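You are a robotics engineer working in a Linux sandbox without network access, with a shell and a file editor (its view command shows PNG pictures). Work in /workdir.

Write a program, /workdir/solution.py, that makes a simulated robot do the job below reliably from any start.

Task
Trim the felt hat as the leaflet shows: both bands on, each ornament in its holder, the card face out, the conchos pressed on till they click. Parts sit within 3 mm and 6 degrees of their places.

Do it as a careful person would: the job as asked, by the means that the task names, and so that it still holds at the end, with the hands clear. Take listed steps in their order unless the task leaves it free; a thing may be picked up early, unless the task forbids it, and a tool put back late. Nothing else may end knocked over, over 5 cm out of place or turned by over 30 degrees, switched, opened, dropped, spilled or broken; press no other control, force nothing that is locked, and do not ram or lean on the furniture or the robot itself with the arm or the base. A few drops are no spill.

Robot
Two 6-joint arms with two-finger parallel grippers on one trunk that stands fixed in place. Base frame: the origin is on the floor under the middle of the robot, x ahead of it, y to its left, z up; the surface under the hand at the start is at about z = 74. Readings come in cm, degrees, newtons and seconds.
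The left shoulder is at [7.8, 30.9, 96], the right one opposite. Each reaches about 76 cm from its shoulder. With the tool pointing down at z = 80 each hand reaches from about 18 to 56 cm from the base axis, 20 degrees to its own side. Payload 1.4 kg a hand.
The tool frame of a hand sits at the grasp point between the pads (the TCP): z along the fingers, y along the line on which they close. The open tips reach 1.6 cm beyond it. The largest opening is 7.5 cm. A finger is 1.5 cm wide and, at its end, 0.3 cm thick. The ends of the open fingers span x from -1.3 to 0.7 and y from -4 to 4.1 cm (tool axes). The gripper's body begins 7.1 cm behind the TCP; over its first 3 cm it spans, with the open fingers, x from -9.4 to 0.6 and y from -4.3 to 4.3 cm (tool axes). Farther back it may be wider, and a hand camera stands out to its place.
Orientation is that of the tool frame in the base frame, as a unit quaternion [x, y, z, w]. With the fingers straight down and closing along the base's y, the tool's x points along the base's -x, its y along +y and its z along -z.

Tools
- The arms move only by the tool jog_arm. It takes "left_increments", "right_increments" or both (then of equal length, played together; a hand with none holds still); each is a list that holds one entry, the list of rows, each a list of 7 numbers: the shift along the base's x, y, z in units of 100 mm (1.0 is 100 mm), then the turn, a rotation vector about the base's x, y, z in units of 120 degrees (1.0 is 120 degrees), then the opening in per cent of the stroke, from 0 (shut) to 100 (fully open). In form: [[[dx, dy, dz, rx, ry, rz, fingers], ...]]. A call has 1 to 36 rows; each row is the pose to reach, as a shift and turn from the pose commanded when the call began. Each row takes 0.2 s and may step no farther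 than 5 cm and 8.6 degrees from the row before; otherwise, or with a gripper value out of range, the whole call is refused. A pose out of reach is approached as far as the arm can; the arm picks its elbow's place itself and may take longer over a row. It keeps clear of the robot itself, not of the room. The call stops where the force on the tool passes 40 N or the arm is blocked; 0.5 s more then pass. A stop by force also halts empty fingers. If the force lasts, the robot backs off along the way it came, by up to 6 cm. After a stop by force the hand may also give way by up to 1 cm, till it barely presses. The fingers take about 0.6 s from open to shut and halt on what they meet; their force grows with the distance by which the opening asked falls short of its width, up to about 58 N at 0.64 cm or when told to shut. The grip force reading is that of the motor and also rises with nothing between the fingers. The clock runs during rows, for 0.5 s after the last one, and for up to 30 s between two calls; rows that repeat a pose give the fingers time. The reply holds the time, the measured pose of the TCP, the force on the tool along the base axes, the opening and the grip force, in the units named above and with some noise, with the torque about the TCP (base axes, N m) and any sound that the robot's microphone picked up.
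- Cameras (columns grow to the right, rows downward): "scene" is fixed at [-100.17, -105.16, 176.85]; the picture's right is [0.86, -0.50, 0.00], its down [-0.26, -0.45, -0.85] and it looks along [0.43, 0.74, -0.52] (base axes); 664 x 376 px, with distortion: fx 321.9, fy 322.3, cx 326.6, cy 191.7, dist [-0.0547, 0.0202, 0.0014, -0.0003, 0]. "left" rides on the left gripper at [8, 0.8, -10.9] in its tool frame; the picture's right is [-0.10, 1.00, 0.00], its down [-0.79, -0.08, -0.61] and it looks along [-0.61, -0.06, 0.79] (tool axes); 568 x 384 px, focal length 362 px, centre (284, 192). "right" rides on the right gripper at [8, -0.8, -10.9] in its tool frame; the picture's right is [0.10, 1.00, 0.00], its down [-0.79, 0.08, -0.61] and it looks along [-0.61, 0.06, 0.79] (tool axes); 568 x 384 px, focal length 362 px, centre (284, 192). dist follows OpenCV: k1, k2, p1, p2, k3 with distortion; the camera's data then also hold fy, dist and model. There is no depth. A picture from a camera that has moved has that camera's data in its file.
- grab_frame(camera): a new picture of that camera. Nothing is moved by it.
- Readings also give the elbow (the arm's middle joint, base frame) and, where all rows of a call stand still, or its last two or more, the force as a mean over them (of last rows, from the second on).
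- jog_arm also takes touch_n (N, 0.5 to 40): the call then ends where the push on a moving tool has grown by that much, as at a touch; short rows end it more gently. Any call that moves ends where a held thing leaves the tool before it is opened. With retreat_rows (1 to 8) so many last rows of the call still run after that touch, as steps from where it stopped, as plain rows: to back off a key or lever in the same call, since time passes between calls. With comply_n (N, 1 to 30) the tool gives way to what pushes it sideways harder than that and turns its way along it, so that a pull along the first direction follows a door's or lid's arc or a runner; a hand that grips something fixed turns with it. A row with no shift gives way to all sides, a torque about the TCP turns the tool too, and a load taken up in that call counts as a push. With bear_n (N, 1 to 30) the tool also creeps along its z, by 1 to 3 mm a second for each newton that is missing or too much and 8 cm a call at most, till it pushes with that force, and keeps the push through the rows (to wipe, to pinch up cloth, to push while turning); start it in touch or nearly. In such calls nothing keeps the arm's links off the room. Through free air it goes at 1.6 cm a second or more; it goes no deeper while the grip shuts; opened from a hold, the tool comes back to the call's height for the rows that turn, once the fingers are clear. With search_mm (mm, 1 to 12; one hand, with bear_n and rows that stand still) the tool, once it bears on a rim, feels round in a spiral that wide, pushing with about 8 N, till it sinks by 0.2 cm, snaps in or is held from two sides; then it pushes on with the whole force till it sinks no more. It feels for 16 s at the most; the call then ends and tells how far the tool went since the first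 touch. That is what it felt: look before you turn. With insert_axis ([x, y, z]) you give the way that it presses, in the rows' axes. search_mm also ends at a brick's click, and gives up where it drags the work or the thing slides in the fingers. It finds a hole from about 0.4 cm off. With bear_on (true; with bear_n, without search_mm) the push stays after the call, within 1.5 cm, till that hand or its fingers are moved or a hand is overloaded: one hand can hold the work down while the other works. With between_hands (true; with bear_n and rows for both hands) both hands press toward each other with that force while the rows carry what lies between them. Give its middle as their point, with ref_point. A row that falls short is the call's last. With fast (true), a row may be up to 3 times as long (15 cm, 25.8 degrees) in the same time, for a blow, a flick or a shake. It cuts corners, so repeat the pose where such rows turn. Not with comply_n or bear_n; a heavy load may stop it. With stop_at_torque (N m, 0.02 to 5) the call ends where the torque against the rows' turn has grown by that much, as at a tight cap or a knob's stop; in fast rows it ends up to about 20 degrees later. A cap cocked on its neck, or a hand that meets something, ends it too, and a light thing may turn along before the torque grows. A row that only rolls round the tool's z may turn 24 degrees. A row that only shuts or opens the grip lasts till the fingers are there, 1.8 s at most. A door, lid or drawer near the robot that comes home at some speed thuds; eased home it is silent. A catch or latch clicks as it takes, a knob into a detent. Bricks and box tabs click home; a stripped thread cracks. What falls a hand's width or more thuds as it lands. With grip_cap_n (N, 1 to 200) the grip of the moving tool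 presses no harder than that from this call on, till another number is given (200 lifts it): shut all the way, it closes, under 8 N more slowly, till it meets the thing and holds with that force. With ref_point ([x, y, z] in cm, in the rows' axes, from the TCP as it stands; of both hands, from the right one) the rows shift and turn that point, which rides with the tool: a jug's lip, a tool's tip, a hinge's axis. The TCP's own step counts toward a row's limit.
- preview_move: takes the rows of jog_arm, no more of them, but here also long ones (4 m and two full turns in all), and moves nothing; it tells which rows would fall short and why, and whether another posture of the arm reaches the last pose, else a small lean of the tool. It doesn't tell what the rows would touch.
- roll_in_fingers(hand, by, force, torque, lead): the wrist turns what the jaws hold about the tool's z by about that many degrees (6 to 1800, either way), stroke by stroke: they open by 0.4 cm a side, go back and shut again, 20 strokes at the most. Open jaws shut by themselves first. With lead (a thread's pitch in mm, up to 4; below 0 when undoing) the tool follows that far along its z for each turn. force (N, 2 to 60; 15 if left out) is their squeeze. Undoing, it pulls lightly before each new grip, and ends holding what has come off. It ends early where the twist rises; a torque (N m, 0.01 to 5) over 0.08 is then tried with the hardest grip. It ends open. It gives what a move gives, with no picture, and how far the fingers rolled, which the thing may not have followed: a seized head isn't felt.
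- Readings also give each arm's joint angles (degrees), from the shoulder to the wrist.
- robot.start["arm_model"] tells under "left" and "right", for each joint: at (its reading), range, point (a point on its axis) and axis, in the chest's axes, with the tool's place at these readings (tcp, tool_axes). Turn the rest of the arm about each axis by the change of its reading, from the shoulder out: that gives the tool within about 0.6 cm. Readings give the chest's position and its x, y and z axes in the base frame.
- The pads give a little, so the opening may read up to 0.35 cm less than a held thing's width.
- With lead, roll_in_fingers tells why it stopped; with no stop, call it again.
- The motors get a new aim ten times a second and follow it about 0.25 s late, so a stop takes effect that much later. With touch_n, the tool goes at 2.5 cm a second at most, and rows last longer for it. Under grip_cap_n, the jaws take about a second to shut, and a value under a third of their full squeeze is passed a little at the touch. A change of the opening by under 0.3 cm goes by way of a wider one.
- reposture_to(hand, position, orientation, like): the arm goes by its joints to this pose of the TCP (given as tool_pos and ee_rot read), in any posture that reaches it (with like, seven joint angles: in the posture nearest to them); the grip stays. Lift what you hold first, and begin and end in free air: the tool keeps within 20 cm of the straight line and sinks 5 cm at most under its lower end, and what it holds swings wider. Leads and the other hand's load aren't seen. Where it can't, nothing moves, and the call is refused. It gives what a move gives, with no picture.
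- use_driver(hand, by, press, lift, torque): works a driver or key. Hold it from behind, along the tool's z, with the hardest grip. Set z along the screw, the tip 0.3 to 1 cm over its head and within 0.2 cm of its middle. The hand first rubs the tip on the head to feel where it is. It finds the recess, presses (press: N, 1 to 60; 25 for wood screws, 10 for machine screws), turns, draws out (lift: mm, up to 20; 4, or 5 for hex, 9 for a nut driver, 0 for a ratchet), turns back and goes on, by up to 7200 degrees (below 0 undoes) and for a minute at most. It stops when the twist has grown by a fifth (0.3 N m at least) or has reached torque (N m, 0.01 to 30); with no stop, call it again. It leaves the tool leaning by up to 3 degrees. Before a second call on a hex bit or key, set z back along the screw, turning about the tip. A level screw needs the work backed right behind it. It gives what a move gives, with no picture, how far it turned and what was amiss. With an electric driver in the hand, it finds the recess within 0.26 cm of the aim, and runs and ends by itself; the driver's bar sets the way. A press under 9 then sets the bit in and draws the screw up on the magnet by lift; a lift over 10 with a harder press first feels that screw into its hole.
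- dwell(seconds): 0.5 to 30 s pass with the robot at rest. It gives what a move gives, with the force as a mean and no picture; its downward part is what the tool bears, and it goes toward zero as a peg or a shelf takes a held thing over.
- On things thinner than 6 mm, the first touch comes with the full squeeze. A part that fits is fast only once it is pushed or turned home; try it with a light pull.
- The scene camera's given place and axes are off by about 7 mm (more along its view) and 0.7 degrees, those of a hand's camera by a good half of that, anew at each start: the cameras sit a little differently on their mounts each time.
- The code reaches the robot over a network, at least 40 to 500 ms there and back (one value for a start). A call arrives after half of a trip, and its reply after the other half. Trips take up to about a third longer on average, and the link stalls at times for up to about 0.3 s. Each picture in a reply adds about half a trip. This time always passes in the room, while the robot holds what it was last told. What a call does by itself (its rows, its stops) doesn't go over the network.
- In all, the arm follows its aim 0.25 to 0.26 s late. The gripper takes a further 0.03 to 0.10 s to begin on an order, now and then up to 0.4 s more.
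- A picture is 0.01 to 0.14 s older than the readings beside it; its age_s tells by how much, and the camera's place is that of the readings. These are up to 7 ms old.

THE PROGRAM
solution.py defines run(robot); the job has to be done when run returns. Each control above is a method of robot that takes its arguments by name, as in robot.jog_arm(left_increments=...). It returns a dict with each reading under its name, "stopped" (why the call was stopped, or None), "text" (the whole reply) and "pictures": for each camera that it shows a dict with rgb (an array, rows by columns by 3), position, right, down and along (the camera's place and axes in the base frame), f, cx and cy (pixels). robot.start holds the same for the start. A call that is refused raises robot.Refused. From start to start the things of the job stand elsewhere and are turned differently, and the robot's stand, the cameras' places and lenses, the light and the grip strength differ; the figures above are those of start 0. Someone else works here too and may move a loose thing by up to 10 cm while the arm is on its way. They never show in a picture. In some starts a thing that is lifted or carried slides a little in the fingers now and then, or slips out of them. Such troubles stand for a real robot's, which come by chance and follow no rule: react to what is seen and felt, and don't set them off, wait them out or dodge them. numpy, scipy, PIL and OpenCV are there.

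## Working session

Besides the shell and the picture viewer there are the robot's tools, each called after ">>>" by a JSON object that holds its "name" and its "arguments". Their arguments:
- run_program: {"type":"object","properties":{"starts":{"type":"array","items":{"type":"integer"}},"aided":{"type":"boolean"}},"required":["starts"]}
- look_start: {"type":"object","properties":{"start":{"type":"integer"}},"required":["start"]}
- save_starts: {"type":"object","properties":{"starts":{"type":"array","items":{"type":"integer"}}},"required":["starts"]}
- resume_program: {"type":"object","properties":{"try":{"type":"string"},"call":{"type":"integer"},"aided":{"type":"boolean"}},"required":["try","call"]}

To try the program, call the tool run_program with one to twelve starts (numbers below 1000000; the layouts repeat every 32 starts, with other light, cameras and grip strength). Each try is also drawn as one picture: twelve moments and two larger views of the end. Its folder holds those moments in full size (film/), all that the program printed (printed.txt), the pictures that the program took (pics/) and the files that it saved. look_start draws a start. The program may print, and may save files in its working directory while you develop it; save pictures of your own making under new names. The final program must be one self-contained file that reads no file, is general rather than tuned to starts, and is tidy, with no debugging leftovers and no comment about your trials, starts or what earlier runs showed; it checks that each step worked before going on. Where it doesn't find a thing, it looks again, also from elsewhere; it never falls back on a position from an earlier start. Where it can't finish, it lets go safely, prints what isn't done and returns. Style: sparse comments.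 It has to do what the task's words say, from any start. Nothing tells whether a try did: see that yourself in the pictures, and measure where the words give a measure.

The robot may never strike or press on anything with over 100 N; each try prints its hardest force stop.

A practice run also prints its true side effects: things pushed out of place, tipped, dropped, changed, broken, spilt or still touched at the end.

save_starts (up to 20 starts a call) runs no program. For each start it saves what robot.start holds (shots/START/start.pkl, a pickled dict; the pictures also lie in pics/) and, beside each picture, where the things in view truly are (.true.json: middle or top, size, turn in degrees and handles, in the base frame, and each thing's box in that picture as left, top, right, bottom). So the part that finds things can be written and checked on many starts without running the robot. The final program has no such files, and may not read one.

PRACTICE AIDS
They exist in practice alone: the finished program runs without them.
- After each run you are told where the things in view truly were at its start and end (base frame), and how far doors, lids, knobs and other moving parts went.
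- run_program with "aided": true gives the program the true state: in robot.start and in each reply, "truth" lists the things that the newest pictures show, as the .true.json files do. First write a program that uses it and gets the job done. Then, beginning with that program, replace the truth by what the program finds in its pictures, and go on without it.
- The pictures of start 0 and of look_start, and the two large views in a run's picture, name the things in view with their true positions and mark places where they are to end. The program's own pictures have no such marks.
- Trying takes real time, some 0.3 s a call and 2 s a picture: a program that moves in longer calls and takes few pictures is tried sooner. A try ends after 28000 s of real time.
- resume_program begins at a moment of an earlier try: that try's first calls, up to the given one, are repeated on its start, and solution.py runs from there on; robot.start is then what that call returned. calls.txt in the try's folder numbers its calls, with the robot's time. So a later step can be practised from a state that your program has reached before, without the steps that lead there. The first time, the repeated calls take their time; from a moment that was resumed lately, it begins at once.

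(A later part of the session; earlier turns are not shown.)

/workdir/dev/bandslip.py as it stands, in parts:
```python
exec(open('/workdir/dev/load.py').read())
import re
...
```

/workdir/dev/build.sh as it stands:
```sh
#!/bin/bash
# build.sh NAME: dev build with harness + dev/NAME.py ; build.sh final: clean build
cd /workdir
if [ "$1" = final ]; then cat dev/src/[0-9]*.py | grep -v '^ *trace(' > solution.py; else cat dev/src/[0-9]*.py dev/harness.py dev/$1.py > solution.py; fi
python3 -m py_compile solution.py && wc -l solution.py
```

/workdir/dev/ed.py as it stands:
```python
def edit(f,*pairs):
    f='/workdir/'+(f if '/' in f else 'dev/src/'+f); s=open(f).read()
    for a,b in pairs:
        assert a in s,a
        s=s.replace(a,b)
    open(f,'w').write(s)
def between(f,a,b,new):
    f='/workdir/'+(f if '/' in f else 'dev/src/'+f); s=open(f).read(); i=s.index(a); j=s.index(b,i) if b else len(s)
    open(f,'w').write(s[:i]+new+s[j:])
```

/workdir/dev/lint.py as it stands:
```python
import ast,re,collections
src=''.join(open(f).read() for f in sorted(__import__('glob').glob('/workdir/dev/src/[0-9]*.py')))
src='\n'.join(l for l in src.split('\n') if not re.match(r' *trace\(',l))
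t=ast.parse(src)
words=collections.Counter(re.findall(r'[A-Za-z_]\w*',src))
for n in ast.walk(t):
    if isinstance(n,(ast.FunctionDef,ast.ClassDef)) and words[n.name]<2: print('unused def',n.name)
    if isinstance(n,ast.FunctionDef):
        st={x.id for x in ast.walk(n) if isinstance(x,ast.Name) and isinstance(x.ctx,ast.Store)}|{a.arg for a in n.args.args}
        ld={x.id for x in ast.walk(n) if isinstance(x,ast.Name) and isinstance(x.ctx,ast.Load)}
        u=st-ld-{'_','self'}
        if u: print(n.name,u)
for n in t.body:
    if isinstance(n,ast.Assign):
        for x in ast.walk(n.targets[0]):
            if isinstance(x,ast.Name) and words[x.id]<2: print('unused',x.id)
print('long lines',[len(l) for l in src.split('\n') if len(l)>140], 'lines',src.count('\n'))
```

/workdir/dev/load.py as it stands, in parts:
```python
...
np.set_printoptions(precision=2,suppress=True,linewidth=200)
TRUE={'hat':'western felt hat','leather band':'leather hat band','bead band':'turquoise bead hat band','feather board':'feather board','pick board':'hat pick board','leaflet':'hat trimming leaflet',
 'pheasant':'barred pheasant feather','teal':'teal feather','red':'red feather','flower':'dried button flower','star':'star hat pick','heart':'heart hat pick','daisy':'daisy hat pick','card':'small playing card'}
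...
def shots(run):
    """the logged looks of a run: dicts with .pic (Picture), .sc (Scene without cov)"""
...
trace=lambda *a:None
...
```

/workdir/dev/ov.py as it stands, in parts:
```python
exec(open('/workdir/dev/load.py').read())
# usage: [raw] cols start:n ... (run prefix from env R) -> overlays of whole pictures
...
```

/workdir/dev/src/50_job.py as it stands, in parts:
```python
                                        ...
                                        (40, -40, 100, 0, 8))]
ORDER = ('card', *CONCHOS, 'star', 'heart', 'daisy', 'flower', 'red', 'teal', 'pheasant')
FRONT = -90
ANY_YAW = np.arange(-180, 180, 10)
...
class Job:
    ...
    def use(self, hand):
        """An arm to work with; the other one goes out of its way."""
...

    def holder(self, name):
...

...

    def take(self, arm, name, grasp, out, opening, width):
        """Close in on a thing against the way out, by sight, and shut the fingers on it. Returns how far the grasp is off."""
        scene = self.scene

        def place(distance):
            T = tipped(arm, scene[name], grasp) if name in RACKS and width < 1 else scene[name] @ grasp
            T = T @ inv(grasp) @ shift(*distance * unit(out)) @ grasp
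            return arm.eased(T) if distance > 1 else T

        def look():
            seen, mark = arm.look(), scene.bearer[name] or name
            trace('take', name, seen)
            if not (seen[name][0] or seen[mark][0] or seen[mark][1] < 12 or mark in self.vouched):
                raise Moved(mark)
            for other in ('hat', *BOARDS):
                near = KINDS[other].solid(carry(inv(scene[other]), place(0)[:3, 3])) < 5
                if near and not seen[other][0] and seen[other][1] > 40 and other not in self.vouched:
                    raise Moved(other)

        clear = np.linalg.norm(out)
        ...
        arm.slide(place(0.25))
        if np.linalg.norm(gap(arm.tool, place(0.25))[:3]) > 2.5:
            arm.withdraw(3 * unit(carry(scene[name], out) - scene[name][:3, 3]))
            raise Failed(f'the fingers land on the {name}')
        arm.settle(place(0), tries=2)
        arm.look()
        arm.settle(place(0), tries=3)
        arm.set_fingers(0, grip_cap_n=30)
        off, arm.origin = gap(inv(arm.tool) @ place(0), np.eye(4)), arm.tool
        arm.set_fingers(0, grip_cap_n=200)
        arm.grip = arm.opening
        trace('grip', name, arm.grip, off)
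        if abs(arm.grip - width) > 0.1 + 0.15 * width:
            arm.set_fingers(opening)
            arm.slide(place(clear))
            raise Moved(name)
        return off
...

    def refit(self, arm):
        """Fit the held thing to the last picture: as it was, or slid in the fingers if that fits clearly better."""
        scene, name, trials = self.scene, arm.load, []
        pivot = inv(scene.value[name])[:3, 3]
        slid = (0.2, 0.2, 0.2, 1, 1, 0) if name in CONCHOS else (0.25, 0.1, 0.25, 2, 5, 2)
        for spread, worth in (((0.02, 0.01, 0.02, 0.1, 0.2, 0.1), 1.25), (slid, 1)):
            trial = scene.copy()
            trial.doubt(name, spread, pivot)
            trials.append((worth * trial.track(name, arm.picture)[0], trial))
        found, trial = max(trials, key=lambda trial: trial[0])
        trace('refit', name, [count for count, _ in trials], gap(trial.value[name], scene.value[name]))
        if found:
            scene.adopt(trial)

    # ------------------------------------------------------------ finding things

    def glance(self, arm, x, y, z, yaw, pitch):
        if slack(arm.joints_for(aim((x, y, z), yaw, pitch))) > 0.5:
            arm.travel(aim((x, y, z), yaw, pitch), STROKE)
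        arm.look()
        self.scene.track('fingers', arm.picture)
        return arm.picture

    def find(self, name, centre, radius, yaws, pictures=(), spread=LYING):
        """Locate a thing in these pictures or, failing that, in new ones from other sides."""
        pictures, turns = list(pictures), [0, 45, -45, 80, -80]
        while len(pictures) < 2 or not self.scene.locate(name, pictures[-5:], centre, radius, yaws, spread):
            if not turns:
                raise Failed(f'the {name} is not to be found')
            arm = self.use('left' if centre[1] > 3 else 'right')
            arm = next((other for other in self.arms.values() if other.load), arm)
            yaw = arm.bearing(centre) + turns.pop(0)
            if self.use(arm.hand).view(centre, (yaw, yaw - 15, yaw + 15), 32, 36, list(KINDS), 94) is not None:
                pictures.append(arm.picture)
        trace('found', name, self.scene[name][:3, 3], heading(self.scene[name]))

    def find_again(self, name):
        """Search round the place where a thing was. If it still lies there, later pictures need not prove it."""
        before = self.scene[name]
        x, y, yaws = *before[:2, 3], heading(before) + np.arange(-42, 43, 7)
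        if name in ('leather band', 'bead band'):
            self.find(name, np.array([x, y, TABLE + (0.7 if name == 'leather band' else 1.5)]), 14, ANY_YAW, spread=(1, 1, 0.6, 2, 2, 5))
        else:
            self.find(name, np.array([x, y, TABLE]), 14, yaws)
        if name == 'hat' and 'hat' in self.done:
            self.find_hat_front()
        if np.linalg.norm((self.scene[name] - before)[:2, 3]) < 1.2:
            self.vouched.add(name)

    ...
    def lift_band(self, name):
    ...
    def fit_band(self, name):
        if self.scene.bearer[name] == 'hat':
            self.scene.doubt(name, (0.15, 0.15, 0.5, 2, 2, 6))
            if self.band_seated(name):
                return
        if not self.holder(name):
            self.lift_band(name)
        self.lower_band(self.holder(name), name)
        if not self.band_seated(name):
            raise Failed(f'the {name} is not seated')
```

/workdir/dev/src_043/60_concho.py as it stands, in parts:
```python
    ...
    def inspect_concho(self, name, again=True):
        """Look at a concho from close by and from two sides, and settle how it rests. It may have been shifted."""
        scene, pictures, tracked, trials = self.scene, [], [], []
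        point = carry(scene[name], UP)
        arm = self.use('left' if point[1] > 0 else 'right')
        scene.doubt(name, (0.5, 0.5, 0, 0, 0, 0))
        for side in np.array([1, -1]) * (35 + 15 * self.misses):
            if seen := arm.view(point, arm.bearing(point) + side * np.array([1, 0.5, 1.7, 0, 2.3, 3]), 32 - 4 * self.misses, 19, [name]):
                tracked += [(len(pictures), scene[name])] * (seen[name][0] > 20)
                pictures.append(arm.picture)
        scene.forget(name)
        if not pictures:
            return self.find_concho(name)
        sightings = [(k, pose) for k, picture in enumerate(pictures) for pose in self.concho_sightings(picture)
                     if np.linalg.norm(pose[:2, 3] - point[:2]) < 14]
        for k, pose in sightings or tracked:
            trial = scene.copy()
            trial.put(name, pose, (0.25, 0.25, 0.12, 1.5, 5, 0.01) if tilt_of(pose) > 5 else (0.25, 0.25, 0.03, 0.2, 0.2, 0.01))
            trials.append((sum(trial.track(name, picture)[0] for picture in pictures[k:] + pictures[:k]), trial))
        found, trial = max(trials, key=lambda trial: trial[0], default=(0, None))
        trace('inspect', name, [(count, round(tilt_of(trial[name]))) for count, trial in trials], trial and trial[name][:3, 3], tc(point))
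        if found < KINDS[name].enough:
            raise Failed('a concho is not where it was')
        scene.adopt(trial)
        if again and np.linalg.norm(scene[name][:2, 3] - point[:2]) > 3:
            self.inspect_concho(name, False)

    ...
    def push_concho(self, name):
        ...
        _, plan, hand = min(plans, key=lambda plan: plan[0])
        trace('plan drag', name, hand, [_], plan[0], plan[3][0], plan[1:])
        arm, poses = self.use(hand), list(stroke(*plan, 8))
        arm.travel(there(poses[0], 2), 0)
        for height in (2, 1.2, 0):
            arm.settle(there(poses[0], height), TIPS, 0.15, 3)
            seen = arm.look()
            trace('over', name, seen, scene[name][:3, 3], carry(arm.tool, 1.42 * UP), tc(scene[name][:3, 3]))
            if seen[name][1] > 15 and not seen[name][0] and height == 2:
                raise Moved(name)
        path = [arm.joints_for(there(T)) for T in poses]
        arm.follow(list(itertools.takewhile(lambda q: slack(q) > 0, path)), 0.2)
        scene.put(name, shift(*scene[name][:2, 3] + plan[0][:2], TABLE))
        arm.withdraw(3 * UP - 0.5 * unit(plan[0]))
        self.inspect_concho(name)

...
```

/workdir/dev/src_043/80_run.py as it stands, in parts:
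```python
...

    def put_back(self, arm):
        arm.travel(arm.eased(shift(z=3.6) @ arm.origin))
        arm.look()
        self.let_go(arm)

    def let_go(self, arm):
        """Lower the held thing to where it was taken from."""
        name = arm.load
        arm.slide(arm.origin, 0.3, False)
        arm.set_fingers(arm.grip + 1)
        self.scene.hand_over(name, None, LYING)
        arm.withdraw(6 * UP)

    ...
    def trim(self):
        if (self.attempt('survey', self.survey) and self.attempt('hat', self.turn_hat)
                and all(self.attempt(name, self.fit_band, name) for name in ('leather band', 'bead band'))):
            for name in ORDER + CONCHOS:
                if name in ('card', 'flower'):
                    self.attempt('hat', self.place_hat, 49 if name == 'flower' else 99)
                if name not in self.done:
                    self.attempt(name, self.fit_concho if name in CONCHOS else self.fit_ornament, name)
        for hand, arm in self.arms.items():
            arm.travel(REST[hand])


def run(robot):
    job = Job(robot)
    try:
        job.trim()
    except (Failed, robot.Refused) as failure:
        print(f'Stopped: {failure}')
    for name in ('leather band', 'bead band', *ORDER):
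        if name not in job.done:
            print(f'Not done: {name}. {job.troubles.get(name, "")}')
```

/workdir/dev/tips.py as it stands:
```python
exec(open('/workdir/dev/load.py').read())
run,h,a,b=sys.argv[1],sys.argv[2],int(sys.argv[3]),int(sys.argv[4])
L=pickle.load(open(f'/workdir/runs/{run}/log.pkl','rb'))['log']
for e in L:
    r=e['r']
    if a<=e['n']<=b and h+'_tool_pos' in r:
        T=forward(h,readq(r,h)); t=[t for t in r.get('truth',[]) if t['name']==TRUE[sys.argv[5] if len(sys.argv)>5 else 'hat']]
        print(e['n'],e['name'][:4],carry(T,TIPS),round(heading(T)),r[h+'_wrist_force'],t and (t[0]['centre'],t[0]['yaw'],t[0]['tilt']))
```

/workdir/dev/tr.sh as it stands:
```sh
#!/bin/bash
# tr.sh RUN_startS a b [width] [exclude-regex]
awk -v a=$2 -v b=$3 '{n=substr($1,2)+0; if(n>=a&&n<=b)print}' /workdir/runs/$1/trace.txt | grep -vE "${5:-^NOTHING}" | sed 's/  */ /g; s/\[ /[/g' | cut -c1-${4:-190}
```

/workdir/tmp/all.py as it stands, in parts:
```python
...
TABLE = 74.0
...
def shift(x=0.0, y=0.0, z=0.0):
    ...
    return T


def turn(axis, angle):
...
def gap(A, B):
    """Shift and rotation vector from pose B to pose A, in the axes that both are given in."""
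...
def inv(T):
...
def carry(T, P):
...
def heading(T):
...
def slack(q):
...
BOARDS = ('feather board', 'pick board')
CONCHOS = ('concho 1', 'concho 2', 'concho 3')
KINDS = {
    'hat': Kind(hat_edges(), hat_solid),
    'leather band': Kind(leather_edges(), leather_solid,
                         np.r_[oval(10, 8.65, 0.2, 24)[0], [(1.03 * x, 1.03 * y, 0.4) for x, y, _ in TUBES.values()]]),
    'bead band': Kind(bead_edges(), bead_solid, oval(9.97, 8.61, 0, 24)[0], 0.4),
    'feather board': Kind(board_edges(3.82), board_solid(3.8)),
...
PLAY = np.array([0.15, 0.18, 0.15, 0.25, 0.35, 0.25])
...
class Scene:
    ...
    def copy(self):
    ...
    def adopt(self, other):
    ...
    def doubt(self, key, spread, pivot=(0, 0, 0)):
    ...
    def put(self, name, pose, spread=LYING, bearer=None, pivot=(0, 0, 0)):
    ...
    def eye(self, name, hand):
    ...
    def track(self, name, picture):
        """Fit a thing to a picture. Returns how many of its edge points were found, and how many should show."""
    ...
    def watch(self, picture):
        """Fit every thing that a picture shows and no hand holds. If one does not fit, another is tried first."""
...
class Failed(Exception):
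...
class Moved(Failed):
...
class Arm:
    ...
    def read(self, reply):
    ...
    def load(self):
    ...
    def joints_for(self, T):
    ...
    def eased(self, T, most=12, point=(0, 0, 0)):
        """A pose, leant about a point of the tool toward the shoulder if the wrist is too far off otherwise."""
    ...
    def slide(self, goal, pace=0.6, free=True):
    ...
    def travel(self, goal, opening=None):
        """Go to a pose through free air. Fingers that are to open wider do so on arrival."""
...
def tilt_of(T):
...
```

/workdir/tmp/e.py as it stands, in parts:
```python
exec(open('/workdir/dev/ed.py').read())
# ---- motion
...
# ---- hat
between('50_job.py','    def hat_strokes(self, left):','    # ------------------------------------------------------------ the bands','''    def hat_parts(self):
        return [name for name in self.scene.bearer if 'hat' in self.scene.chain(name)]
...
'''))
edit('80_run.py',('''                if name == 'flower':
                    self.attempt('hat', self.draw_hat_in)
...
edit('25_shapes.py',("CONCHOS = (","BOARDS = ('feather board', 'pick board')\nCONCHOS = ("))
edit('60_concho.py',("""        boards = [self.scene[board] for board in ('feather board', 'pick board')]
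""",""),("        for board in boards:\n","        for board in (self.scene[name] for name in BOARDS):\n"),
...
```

```bash
cd /workdir; cat > dev/t8.py <<'E'
exec(open('/workdir/dev/load.py').read())
S,L=shots('043_start294')
for n in (52,56):
    s=[s for s in S if s['n']==n][0]
    for k in (0,1,1.5,2.5):
        sc=s['sc'].copy(); sc.cov=sc.cov.astype(float); sc.doubt(('left','play'),PLAY*k); t=time.time(); c=sc.watch(s['pic']); print(n,k,{a:b for a,b in c.items() if b[1]},sc.value['left','play'],round(time.time()-t,1))
for n in (65,71,75,79):
    s=[s for s in S if s['n']==n][0]; name='leather band'; res=[]
    for a in range(-50,51,10):
        sc=s['sc'].copy(); sc.cov=sc.cov.astype(float); pivot=inv(sc.value[name])[:3,3]
        sc.put(name,shift(z=0.8)@turn('y',a)@shift(z=-0.8)@sc.value[name],(0.3,0.15,0.3,4,5,5),'left',pivot)
        c=sc.track(name,s['pic']); res.append((a,c)+((sc[name][:3,3].round(1).tolist(),round(tilt_of(sc[name]))) if c[0] else ()))
    print(n,res,s['tr'][TRUE[name]]['centre'],s['tr'][TRUE[name]]['tilt'])
E
OMP_NUM_THREADS=1 timeout 550 python3 dev/t8.py
```

```text
52 0 {'pick board': (0, 77), 'card': (0, 43), 'heart': (0, 35), 'daisy': (0, 46), 'star': (0, 31), 'bead band': (0, 78), 'hat': (0, 20)} [-0.  0.  0.  0. -0.  0.] 1.5
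52 1 {'pick board': (0, 77), 'card': (0, 42), 'heart': (0, 35), 'daisy': (0, 46), 'star': (0, 30), 'bead band': (0, 78), 'hat': (0, 20)} [-0.  0.  0.  0. -0.  0.] 1.6
52 1.5 {'pick board': (0, 79), 'card': (0, 42), 'heart': (0, 48), 'daisy': (0, 46), 'star': (0, 30), 'bead band': (0, 76), 'hat': (0, 20)} [-0.  0.  0.  0. -0.  0.] 1.5
52 2.5 {'pick board': (0, 82), 'card': (0, 43), 'heart': (0, 35), 'daisy': (0, 48), 'star': (0, 30), 'bead band': (0, 76), 'hat': (0, 20)} [-0.  0.  0.  0. -0.  0.] 1.5
56 0 {'pick board': (0, 75), 'card': (0, 32), 'heart': (0, 35), 'daisy': (0, 45), 'star': (0, 30), 'bead band': (0, 73), 'hat': (0, 21)} [-0.  0.  0.  0. -0.  0.] 1.4
56 1 {'pick board': (0, 73), 'card': (0, 28), 'heart': (0, 38), 'daisy': (23, 46), 'star': (0, 28), 'bead band': (0, 73), 'hat': (0, 21)} [-0.04  0.23  0.15  0.29  0.05  0.03] 1.3
56 1.5 {'pick board': (0, 72), 'card': (0, 29), 'heart': (0, 38), 'daisy': (22, 46), 'star': (0, 28), 'bead band': (0, 73), 'hat': (0, 21)} [-0.05  0.26  0.17  0.32  0.04  0.03] 1.3
56 2.5 {'pick board': (0, 73), 'card': (0, 29), 'heart': (0, 38), 'daisy': (23, 46), 'star': (0, 29), 'bead band': (0, 73), 'hat': (0, 22)} [-0.07  0.27  0.18  0.34  0.07  0.01] 1.2
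65 [(-50, (0, 40)), (-40, (0, 51)), (-30, (0, 68)), (-20, (0, 126)), (-10, (59, 129), [47.8, 0.6, 92.3], 16), (0, (64, 132), [47.8, 0.6, 92.3], 16), (10, (0, 131)), (20, (65, 134), [47.8, 0.6, 92.4], 17), (30, (0, 142)), (40, (0, 98)), (50, (0, 93))] [46.9, 0.4, 93.6] 16
71 [(-50, (0, 49)), (-40, (32, 59), [40.6, -11.1, 88.2], 26), (-30, (36, 62), [40.6, -11.1, 88.4], 25), (-20, (33, 62), [40.6, -11.1, 88.4], 24), (-10, (32, 65), [40.5, -11.1, 88.6], 23), (0, (0, 135)), (10, (0, 128)), (20, (0, 140)), (30, (0, 137)), (40, (0, 62)), (50, (0, 46))] [39.7, -10.8, 89.6] 24
75 [(-50, (0, 47)), (-40, (30, 62), [40.3, -11.5, 87.4], 31), (-30, (28, 62), [40.3, -11.4, 87.6], 30), (-20, (30, 62), [40.3, -11.4, 87.7], 28), (-10, (0, 64)), (0, (0, 128)), (10, (0, 146)), (20, (0, 100)), (30, (0, 81)), (40, (0, 63)), (50, (0, 35))] [39.4, -11.1, 88.8] 29
79 [(-50, (25, 47), [39.9, -13.4, 84.8], 47), (-40, (22, 45), [40.0, -13.2, 84.9], 43), (-30, (0, 47)), (-20, (0, 41)), (-10, (0, 90)), (0, (0, 116)), (10, (0, 91)), (20, (0, 115)), (30, (0, 34)), (40, (0, 43)), (50, (0, 36))] [39.2, -12.0, 86.7] 43
```

```bash
cd /workdir; cat > dev/t8.py <<'E'
exec(open('/workdir/dev/load.py').read())
import re
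for r in '040_start260 040_start267 040_start285 043_start297 043_start303 043_start317 035_start231 035_start235 035_start240 035_start255'.split():
    S,L=shots(r)
    for m in re.finditer(r'\[(\d+) \d+s\] refit (\w+ band) \(0.00 0\)',open(f'runs/{r}/trace.txt').read()):
        n=int(m[1]); name=m[2]; s=[s for s in S if s['n']==n][0]; res=[]
        for a in range(-45,46,15):
            sc=s['sc'].copy(); sc.cov=sc.cov.astype(float); pivot=inv(sc.value[name])[:3,3]
            sc.put(name,shift(z=0.8)@turn('y',a)@shift(z=-0.8)@sc.value[name],(0.3,0.15,0.3,4,5,5),s['hand'],pivot)
            c=sc.track(name,s['pic']); res.append('%d:%d/%d'%(a,*c))
        print(r,n,name[:4],*res)
E
OMP_NUM_THREADS=1 timeout 550 python3 dev/t8.py; grep -n "def leather_solid" -A12 dev/src/25_shapes.py; grep -n "^def sided" -A12 dev/src/20_models.py; grep -n "^def edge" -A16 dev/src/20_models.py; grep -n "^def faces" -A8 dev/src/*.py
```

```text
040_start260 43 leat -45:0/8 -30:0/0 -15:0/0 0:0/0 15:0/16 30:0/36 45:0/62
040_start260 45 leat -45:0/19 -30:0/0 -15:0/0 0:0/0 15:0/35 30:0/25 45:0/35
040_start260 47 leat -45:0/18 -30:0/0 -15:0/0 0:0/0 15:0/26 30:0/36 45:0/32
040_start260 51 leat -45:0/18 -30:0/0 -15:0/0 0:0/0 15:0/10 30:0/21 45:0/27
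040_start260 53 leat -45:0/17 -30:0/0 -15:0/0 0:0/0 15:0/10 30:0/15 45:0/27
040_start267 279 leat -45:0/19 -30:0/0 -15:0/0 0:0/0 15:0/10 30:0/55 45:0/47
040_start267 281 leat -45:0/18 -30:0/0 -15:0/0 0:0/0 15:0/15 30:0/16 45:0/25
040_start267 284 leat -45:0/0 -30:0/0 -15:0/0 0:0/0 15:0/11 30:0/17 45:0/11
040_start267 286 leat -45:0/0 -30:0/0 -15:0/0 0:0/0 15:0/0 30:0/0 45:0/0
040_start267 289 leat -45:0/0 -30:0/0 -15:0/0 0:0/0 15:0/0 30:0/0 45:0/0
040_start285 41 leat -45:0/18 -30:0/12 -15:0/0 0:0/0 15:0/0 30:0/37 45:0/42
040_start285 44 leat -45:0/16 -30:0/13 -15:0/0 0:0/0 15:0/11 30:0/29 45:0/13
040_start285 47 leat -45:0/16 -30:0/14 -15:0/0 0:0/0 15:0/0 30:0/14 45:0/23
040_start285 49 leat -45:0/15 -30:0/14 -15:0/0 0:0/0 15:0/0 30:0/0 45:0/0
040_start285 51 leat -45:0/14 -30:0/13 -15:0/0 0:0/0 15:0/0 30:0/0 45:0/0
043_start297 43 leat -45:0/0 -30:0/0 -15:0/18 0:0/59 15:29/58 30:0/51 45:0/21
043_start297 52 leat -45:0/0 -30:0/0 -15:0/0 0:0/0 15:0/0 30:0/0 45:0/0
043_start297 82 bead -45:0/33 -30:0/33 -15:0/23 0:0/20 15:0/53 30:0/58 45:0/20
043_start303 78 bead -45:0/38 -30:0/37 -15:12/23 0:13/18 15:0/17 30:0/53 45:0/46
043_start317 44 leat -45:0/22 -30:0/0 -15:0/0 0:0/8 15:0/9 30:0/47 45:0/49
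043_start317 47 leat -45:0/11 -30:0/0 -15:0/0 0:0/0 15:0/8 30:0/38 45:0/11
043_start317 51 leat -45:0/0 -30:0/0 -15:0/0 0:0/0 15:0/0 30:0/11 45:0/8
043_start317 55 leat -45:0/0 -30:0/0 -15:0/0 0:0/0 15:0/8 30:0/0 45:0/0
043_start317 57 leat -45:0/15 -30:0/0 -15:0/0 0:0/0 15:0/0 30:0/0 45:0/0
035_start231 53 leat -45:0/0 -30:0/0 -15:0/0 0:0/13 15:0/26 30:0/26 45:0/16
035_start235 284 leat -45:0/11 -30:0/0 -15:0/0 0:0/0 15:0/43 30:0/38 45:14/23
035_start235 286 leat -45:0/12 -30:0/0 -15:0/0 0:0/0 15:0/15 30:0/13 45:0/11
035_start235 289 leat -45:0/11 -30:0/0 -15:0/0 0:0/0 15:0/43 30:0/9 45:0/12
035_start235 293 leat -45:0/11 -30:0/0 -15:0/0 0:0/0 15:0/0 30:0/0 45:0/0
035_start235 296 leat -45:0/10 -30:0/0 -15:0/0 0:0/0 15:0/0 30:0/0 45:0/0
035_start240 43 leat -45:0/13 -30:0/0 -15:0/0 0:0/0 15:0/25 30:0/46 45:0/40
035_start240 45 leat -45:0/9 -30:0/0 -15:0/0 0:0/0 15:0/20 30:0/28 45:0/31
035_start240 49 leat -45:0/9 -30:0/0 -15:0/0 0:0/0 15:0/30 30:0/25 45:0/31
035_start240 51 leat -45:0/8 -30:0/0 -15:0/0 0:0/0 15:0/11 30:0/15 45:0/24
035_start240 54 leat -45:0/0 -30:0/0 -15:0/0 0:0/0 15:0/0 30:0/15 45:0/24
035_start255 45 leat -45:0/12 -30:0/0 -15:0/0 0:0/12 15:0/21 30:0/57 45:0/45
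035_start255 49 leat -45:0/10 -30:0/0 -15:0/0 0:0/11 15:0/21 30:0/36 45:0/72
035_start255 52 leat -45:0/10 -30:0/0 -15:0/0 0:0/11 15:0/19 30:0/30 45:0/51
035_start255 54 leat -45:0/9 -30:0/0 -15:0/0 0:0/0 15:0/10 30:0/21 45:0/29
035_start255 56 leat -45:0/9 -30:0/0 -15:0/0 0:0/0 15:0/8 30:0/21 45:0/29
35:def leather_solid(P):
36-    tubes = np.min([np.hypot(P[..., 0] - x, P[..., 1] - y) for x, y, _ in TUBES.values()], 0) - 0.55
37-    wall = np.abs(off_oval(P, 10.01, 8.65) + 0.105 * np.clip(P[..., 2], 0, 3)) - 0.19
38-    return np.minimum(slab(np.minimum(wall, tubes), P, 0, 2.8), box(P, (-1.67, -9.78, 0.2), (2.87, -8.6, 2.3)))
39-
40-
41-def bead_solid(P):
42-    return np.hypot(off_oval(P, 9.97, 8.61), P[..., 2]) - 0.4
43-
44-
45-def ornament_solid(neck, width, depth, length):
46-    return lambda P: np.minimum(box(P, (-width, -depth, neck), (width, depth, length)),
47-                                slab(np.hypot(P[..., 0], P[..., 1]) - 0.08, P, 0, neck))
38:def sided(P, T, left, right, side):
39-    """A level edge that shows only from its right (1) or its left (-1)."""
40-    return edge(P, T, left, right, side * np.cross(T, UP))
41-
42-
43-def rod(P, T, radius, colour, ground='ground'):
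44-    return np.vstack([edge(P, sign * np.array(T), colour, ground, radius=radius) for sign in (1, -1)])
45-
46-
47-def ball(centre, radius, colour, n, lower_half=False):
48-    T = oval(1, 1, 0, n)[1]
49-    if lower_half:
50-        return edge(centre, T, colour, 'ground', 0.25 * np.cross(T, UP), radius=radius)
20:def edge(P, T, left, right, facing=(0, 0, 0), also=(0, 0, 0), radius=0, weight=1):
21-    """Rows of point, tangent, left and right colour, two normals that must face the camera, a rod's radius, weight."""
22-    parts = np.broadcast_arrays(*map(np.atleast_2d, (P, unit(np.array(T, float)), COLOUR[left], COLOUR[right], facing, also)))
23-    return np.c_[np.hstack(parts), np.tile((radius, weight), (len(parts[0]), 1))]
24-
25-
26-def oval(a, b, z, n, x=0, y=0):
27-    t = (np.arange(n) + 0.5) * 2 * np.pi / n
28-    return np.c_[x + a * np.cos(t), y + b * np.sin(t), z + 0 * t], unit(np.c_[-a * np.sin(t), b * np.cos(t), 0 * t])
29-
30-
31-def line(points, n):
32-    points = np.array(points, float)
33-    steps = np.diff(points, axis=0)
34-    along = ((np.arange(n) + 0.5) / n)[:, None, None]
35-    return (points[:-1] + along * steps).reshape(-1, 3), unit(np.tile(steps, (n, 1)))
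36-
dev/src/30_vision.py:90:def faces(edges, ray):
dev/src/30_vision.py-91-    return np.all([((normal * ray).sum(-1) > 0.12) | ~normal.any(1) for normal in (edges[:, 12:15], edges[:, 15:18])], 0)
dev/src/30_vision.py-92-
```

```bash
cd /workdir; cat runs/03[3-9]*/trace.txt runs/04*/trace.txt | grep FAILED | sed 's/^\[[0-9 s]*\] //; s/ | .*//; s/row [0-9]*//; s/concho [123]/concho/g' | cut -c1-110 | sort | uniq -c | sort -rn | head -50
```

```text
     23 FAILED concho the concho is not where it was
     15 FAILED concho a concho is not where it was
     11 FAILED leather band no hand can bring the leather band to the hat
      9 FAILED concho a concho is not to be found
      8 FAILED hat the hat does not turn
      8 FAILED flower the feather board is not where it was
      7 FAILED pheasant the pheasant is not where it was
      7 FAILED pheasant the feather board is not where it was
      6 FAILED teal the feather board is not where it was
      6 FAILED teal a place is out of reach
      6 FAILED red the feather board is not where it was
      6 FAILED pheasant a place is out of reach
      6 FAILED concho a concho is out of reach
      5 FAILED star the star does not go into its holder
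      5 FAILED leather band the leather band is not where it was
      5 FAILED heart a place is out of reach
      5 FAILED concho the hat is not where it was
      5 FAILED concho a concho does not click on
      4 FAILED teal the teal does not come out of its rack
      4 FAILED teal the feather board is not to be found
      4 FAILED red the feather board is not to be found
      4 FAILED pheasant the feather board is not to be found
      4 FAILED flower the feather board is not to be found
      3 FAILED leather band the leather band is not seated
      3 FAILED daisy a place is out of reach
      3 FAILED card there is no free way
      2 FAILED teal the teal is not seated
      2 FAILED teal the teal has fallen
      2 FAILED star a place is out of reach
      2 FAILED heart the heart has fallen
      2 FAILED hat the hat cannot be turned
      2 FAILED daisy the pick board is not where it was
      2 FAILED daisy the hat is not where it was
      2 FAILED concho the left arm stopped on its way: stopped in  (left hand): the arm was blocked; the commanded pos
      1 FAILED teal the teal is not where it was
      1 FAILED star the hat is not where it was
      1 FAILED red the red is not seated
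      1 FAILED red the red has fallen
      1 FAILED red the left hand cannot bring the red to its holder
      1 FAILED pheasant the pheasant is not seated
      1 FAILED pheasant the pheasant has fallen
      1 FAILED pheasant the hat is not where it was
      1 FAILED leather band there is no free way
      1 FAILED leather band the leather band slipped out of the fingers
      1 FAILED leather band the hat is not where it was
      1 FAILED heart the heart is not seated
      1 FAILED heart the heart does not come out of its rack
      1 FAILED hat the hat is not where it was
      1 FAILED flower the flower is not seated
      1 FAILED flower the flower has fallen
```

```bash
cd /workdir; python3 - <<'E'
exec(open('/workdir/dev/ed.py').read())
between('50_job.py','    def refit(self, arm):','    # ------------------------------------------------------------ finding things','''    def refit(self, arm):
        """Fit the held thing to the last picture: as it was, or slid in the fingers if that fits clearly better."""
        scene, name = self.scene, arm.load

        def fit(spread, worth=1, swing=0):
            trial = scene.copy()
            trial.value[name] = shift(z=0.8) @ turn('y', swing) @ shift(z=-0.8) @ scene.value[name]
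            trial.doubt(name, spread, inv(scene.value[name])[:3, 3])
            return worth * trial.track(name, arm.picture)[0] - 21 * bool(swing), trial

        slid = (0.2, 0.2, 0.2, 1, 1, 0) if name in CONCHOS else (0.25, 0.1, 0.25, 2, 5, 2)
        trials = [fit((0.02, 0.01, 0.02, 0.1, 0.2, 0.1), 1.25), fit(slid)]
        if name in BANDS and not any(found for found, _ in trials):
            trials += [fit((0.3, 0.15, 0.3, 4, 5, 5), 1, swing) for swing in (12, -12, 24, -24, 36, -36, 48, -48)]
        found, trial = max(trials, key=lambda trial: trial[0])
        trace('refit', name, [count for count, _ in trials], gap(trial.value[name], scene.value[name]))
        if found:
            scene.adopt(trial)
        elif name in BANDS and abs(arm.opening - arm.grip) > 0.05:
            raise Failed(f'the {name} has slid in the fingers')

''')
edit('50_job.py',
('''            for other in ('hat', *BOARDS):
                near = KINDS[other].solid(carry(inv(scene[other]), place(0)[:3, 3])) < 5
                if near and not seen[other][0] and seen[other][1] > 40 and other not in self.vouched:
                    raise Moved(other)
''','''            self.check_round(place(0)[:3, 3], seen)
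'''),
('''    def take(self, arm, name''','''    def check_round(self, point, seen):
        """Make sure that the large things near a point are where they were."""
        for name in ('hat', *BOARDS):
            near = KINDS[name].solid(carry(inv(self.scene[name]), point)) < 5
            if near and not seen[name][0] and seen[name][1] > 40 and name not in self.vouched:
                raise Moved(name)

    def take(self, arm, name'''),
('''            arm = self.use('left' if centre[1] > 3 else 'right')
            arm = next((other for other in self.arms.values() if other.load), arm)
''','''            arm = next((arm for arm in self.arms.values() if arm.load), self.arms['left' if centre[1] > 3 else 'right'])
'''),
('''        x, y, yaws = *before[:2, 3], heading(before) + np.arange(-42, 43, 7)
        if name in ('leather band', 'bead band'):''','''        x, y, yaws = *before[:2, 3], heading(before) + 7 * np.arange(-5 - self.misses, 6 + self.misses)
        radius = 11 + 3 * self.misses
        if name in BANDS:'''),
('''1.5)]), 14, ANY_YAW, spread=(1, 1, 0.6, 2, 2, 5))''','''1.5)]), radius, ANY_YAW, (), (1, 1, 0.6, 2, 2, 5))'''),
('np.array([x, y, TABLE]), 14, yaws)','np.array([x, y, TABLE]), radius, yaws)'),
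('''        if not self.holder(name):
            self.lift_band(name)''','''        if self.holder(name) and not isinstance(self.troubles[name], Moved):
            self.put_back(self.holder(name))
            self.find_again(name)
        if not self.holder(name):
            self.lift_band(name)'''),
("off, arm.origin = gap(inv(arm.tool) @ place(0), np.eye(4)), arm.tool","off, arm.origin = gap(inv(arm.tool) @ place(0), np.eye(4)), (arm.tool, scene[name])"),
("ORDER = (","BANDS = ('leather band', 'bead band')\nORDER = ("),
)
edit('80_run.py',("for name in ('leather band', 'bead band'))):","for name in BANDS)):"),("for name in ('leather band', 'bead band', *ORDER):","for name in BANDS + ORDER:"),
('''    def put_back(self, arm):
        arm.travel(arm.eased(shift(z=3.6) @ arm.origin))''','''    def home(self, arm):
        """The tool pose that has the held thing where it was taken from; a band may have swung in the fingers since."""
        tool, thing = arm.origin
        level = thing @ inv(self.scene.value[arm.load])
        return level if arm.load in BANDS and slack(arm.joints_for(level)) > 3 else tool

    def put_back(self, arm):
        arm.travel(arm.eased(shift(z=3.6) @ self.home(arm)))'''),
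('''        """Lower the held thing to where it was taken from."""
        name = arm.load
        arm.slide(arm.origin, 0.3, False)''','''        name = arm.load
        arm.slide(self.home(arm), 0.3, False)'''))
edit('60_concho.py',('''            if seen[name][1] > 15 and not seen[name][0] and height == 2:
                raise Moved(name)''','''            if height == 2:
                self.check_round(scene[name][:3, 3], seen)
                if seen[name][1] > 15 and not seen[name][0]:
                    raise Moved(name)'''),
('''                tracked += [''','''                self.check_round(point, seen)
                tracked += ['''))
E
grep -n "BANDS" dev/src/*.py | head -3; for r in 289 310 312 303; do echo == $r; grep -B6 "FAILED concho . the concho is not" runs/043_start$r/trace.txt | grep -E "fetch|grip|FAILED|over|inspect|plan drag" | cut -c1-190; done | head -70
```

```text
dev/src/50_job.py:16:BANDS = ('leather band', 'bead band')
dev/src/50_job.py:181:        if name in BANDS and not any(found for found, _ in trials):
dev/src/50_job.py:187:        elif name in BANDS and abs(arm.opening - arm.grip) > 0.05:
== 289
== 310
== 312
== 303
```

```bash
cd /workdir; for r in 289 310 312 303; do echo == $r; grep -B3 -A2 "FAILED concho" runs/043_start$r/trace.txt | grep -E "fetch|grip|FAILED|inspect|plan drag|spot" | cut -c1-170; done | head -70
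```

```text
== 289
[303 505s] inspect concho 1 ((28 0)) [59.32 11.89 74.  ] ([59.  11.6 74.5] 0)
[370 509s] plan drag concho 1 right (6.07) [-0.  -3.5  0. ] 48 (90 28 (48 36.00))
[378 560s] FAILED concho 1 the concho 1 is not where it was
[387 591s] inspect concho 1 ((50 0) (55 0)) [59.28 12.1  74.  ] ([59.  11.6 74.5] 0)
[454 595s] plan drag concho 1 right (6.70) [-0.  -3.5  0. ] 48 (90 28 (48 36.00))
[948 1220s] FAILED concho 2 a concho does not click on
[1106 1413s] inspect concho 3 ((51 0) (52 0)) [75.81 17.39 74.  ] ([75.4 17.1 74.5] 0)
[1137 1416s] FAILED concho 3 a concho is out of reach
== 310
[159 309s] spot [57.25 27.99 74.  ] 0.00 0
[159 309s] spot [56.59 28.14 74.49] 25.00 27
[163 320s] inspect concho 1 ((60 0) (61 0)) [50.19 24.47 74.86] ([50.  23.9 75.3] 0)
[163 320s] FAILED concho 1 a concho is out of reach
[168 333s] inspect concho 2 ((27 0)) [69.42 16.52 74.  ] ([68.6 16.1 74.5] 0)
[175 335s] fetch concho 2 7.66 left 38.00
[189 363s] grip concho 2 0.01 [ 0.63 -0.17 -0.18  0.59  1.88 -0.41]
[191 366s] FAILED concho 2 the concho 2 is not where it was
[197 380s] inspect concho 2 ((47 0) (47 0)) [68.55 16.89 74.  ] ([68.3 16.4 74.5] 0)
[204 383s] fetch concho 2 8.87 left 38.00
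== 312
[619 718s] inspect concho 3 () None ([59.8 13.4 74.5] 0)
[619 718s] FAILED concho 3 a concho is not where it was
[629 743s] spot [59.61 12.72 74.  ] 0.00 23
[633 756s] inspect concho 3 ((62 0) (60 0)) [59.75 12.52 74.  ] ([59.8 13.4 74.5] 0)
== 303
[323 467s] grip concho 2 0.00 [0.58 0.08 0.36 0.02 1.19 0.06]
[325 470s] FAILED concho 2 the concho 2 is not where it was
[331 485s] inspect concho 2 ((49 0) (18 20) (52 0) (40 18)) [52.55 12.27 74.86] ([52.3 11.9 75.3] 0)
[338 487s] fetch concho 2 3.79 left 10.00
```

```bash
cd /workdir; dev/tr.sh 043_start303 300 326 200; dev/tr.sh 043_start310 168 191 200;  python3 dev/tips.py 043_start303 left 314 324 concho; python3 dev/tips.py 043_start310 left 180 190 concho; R=043 C=3 K=0.9 python3 dev/ov.py 303:311 303:315 303:319 310:178 310:182 310:186
```

```text
[308 444s] fetch concho 2 7.37 left 30.00
[311 453s] take concho 2 hat 17/21 concho 28/40
[314 456s] take concho 2 hat 12/19 concho 28/42
[323 467s] grip concho 2 0.00 [0.58 0.08 0.36 0.02 1.19 0.06]
[325 470s] FAILED concho 2 the concho 2 is not where it was
[168 333s] inspect concho 2 ((27 0)) [69.42 16.52 74. ] ([68.6 16.1 74.5] 0)
[175 335s] fetch concho 2 7.66 left 38.00
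[179 348s] take concho 2 concho 26/41
[181 350s] take concho 2 concho 19/42
[189 363s] grip concho 2 0.01 [0.63 -0.17 -0.18 0.59 1.88 -0.41]
[191 366s] FAILED concho 2 the concho 2 is not where it was
303 311 teal 25/50 hat 17/21 leaflet 0/13 concho 3 23/41 concho 2 28/40
303 314 flower 0/10 teal 20/39 hat 12/19 leaflet 0/13 concho 3 0/41 concho 2 28/42
303 318 feather  12/17 flower 0/10 teal 14/29 hat 0/15 leaflet 0/8 concho 3 22/41 concho 2 28/42
310 179 leaflet 0/20 concho 2 26/41
310 181 leaflet 13/19 concho 2 19/42
310 184 leaflet 13/18 concho 2 16/32Traceback (most recent call last):
  File "/workdir/dev/tips.py", line 7, in <module>
    T=forward(h,readq(r,h)); t=[t for t in r.get('truth',[]) if t['name']==TRUE[sys.argv[5] if len(sys.argv)>5 else 'hat']]
                                                                           ~~~~^^^^^^^^^^^^^^^^^^^^^^^^^^^^^^^^^^^^^^^^^^^
KeyError: 'concho'
Traceback (most recent call last):
  File "/workdir/dev/tips.py", line 7, in <module>
    T=forward(h,readq(r,h)); t=[t for t in r.get('truth',[]) if t['name']==TRUE[sys.argv[5] if len(sys.argv)>5 else 'hat']]
                                                                           ~~~~^^^^^^^^^^^^^^^^^^^^^^^^^^^^^^^^^^^^^^^^^^^
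KeyError: 'concho'
```

View /workdir/tmp/a.png

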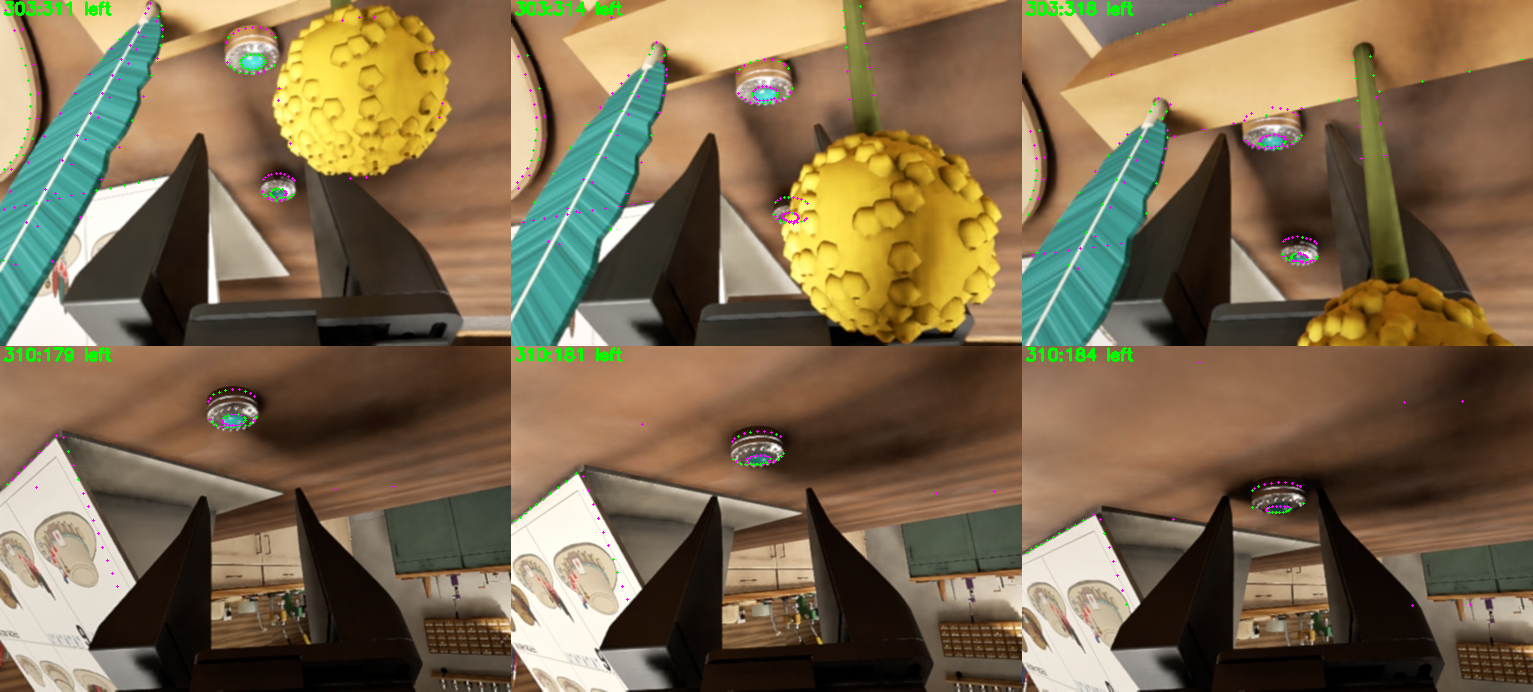

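```bash
cd /workdir; export OMP_NUM_THREADS=1; python3 dev/lint.py; (timeout 280 python3 dev/mock.py "[0,24]" &  timeout 280 python3 dev/mock.py "[1,15]"; wait) | cut -c1-600; dev/build.sh full; cp -r dev/src dev/src_044
```

```text
unused def run
unused def __contains__
unused def __getitem__
long lines [] lines 2260
0 clock 1212 cpu 19 | twist -48 [[44.0, -90.0, 22.0, 0.0], [-136.0, 90.0, 15.0, 0.0]], twist -48 [[72.0, -90.0, 15.0, 15.0], [-108.0, 90.0, 15.0, 0.0]], twist -65 [[148.0, -90.0, 15.0, 15.0], [-32.0, 90.0, 15.0, 0.0]], twist -19 [[210.0, -90.0, 15.0, 0.0], [30.0, 90.0, 15.0, 0.0]], leat r 0.0, bead r 0.8, card 4.0(y-0 t5 z5.2 tw0 sp0 l0), c1 l 2.1 t0, relay 1.2, c2 l 3.4 t38, relay 0.0, c3 l 2.8 t30, relay 0.0, star 2.1, heart 0.4, daisy 0.6, flower 1.0, red 0.5, teal 0.9, pheasant 1.5
1 clock 1059 cpu 35 | leat l 0.9, bead r 0.8, card 2.3, FAILED concho 1: a concho is out of reach, DRAG c2 l 8.3 [-11.   0.] t54(90, 18, (54, 24.3)), c2 l 6.2 t38, relay 0.0, DRAG c3 l 2.3 [-8.  2.] t42(90, 0, (42, 18.900000000000002)), c3 l 3.1 t38, relay 0.8, star 0.6, heart 0.0, daisy 0.6, flower 0.4, red 0.9, teal 1.1, pheasant 1.6, DRAG c1 l 5.9 [ 1. -3.] t-12(90, 10, (-12, -12)), c1 l 1.6 t20, relay 0.8
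24 clock 1037 cpu 16 | leat r 0.2, bead r 0.8, card 3.1(y-0 t15 z5.2 tw0 sp0 l0), c1 l 4.6 t38, relay 0.8, c2 l 3.8 t38, relay 0.0, c3 l 8.5 t38, relay 0.0, star 4.2(y180 t20 z7.0 tw0 sp0 l0), heart 0.4, daisy 2.1, pushhat r [-3.  3.], flower 0.6, red 1.4, teal 2.6, pheasant 1.4
15 clock 975 cpu 18 | leat r 0.0, bead r 0.8, card 2.9, c1 l 0.0 t0, relay 0.8, c2 l 7.2 t38, relay 0.0, c3 l 3.8 t38, relay 0.0, star 0.4, heart 0.0, daisy 0.7, flower 0.4, red 0.4, teal 1.0, pheasant 1.2
2386 solution.py
```

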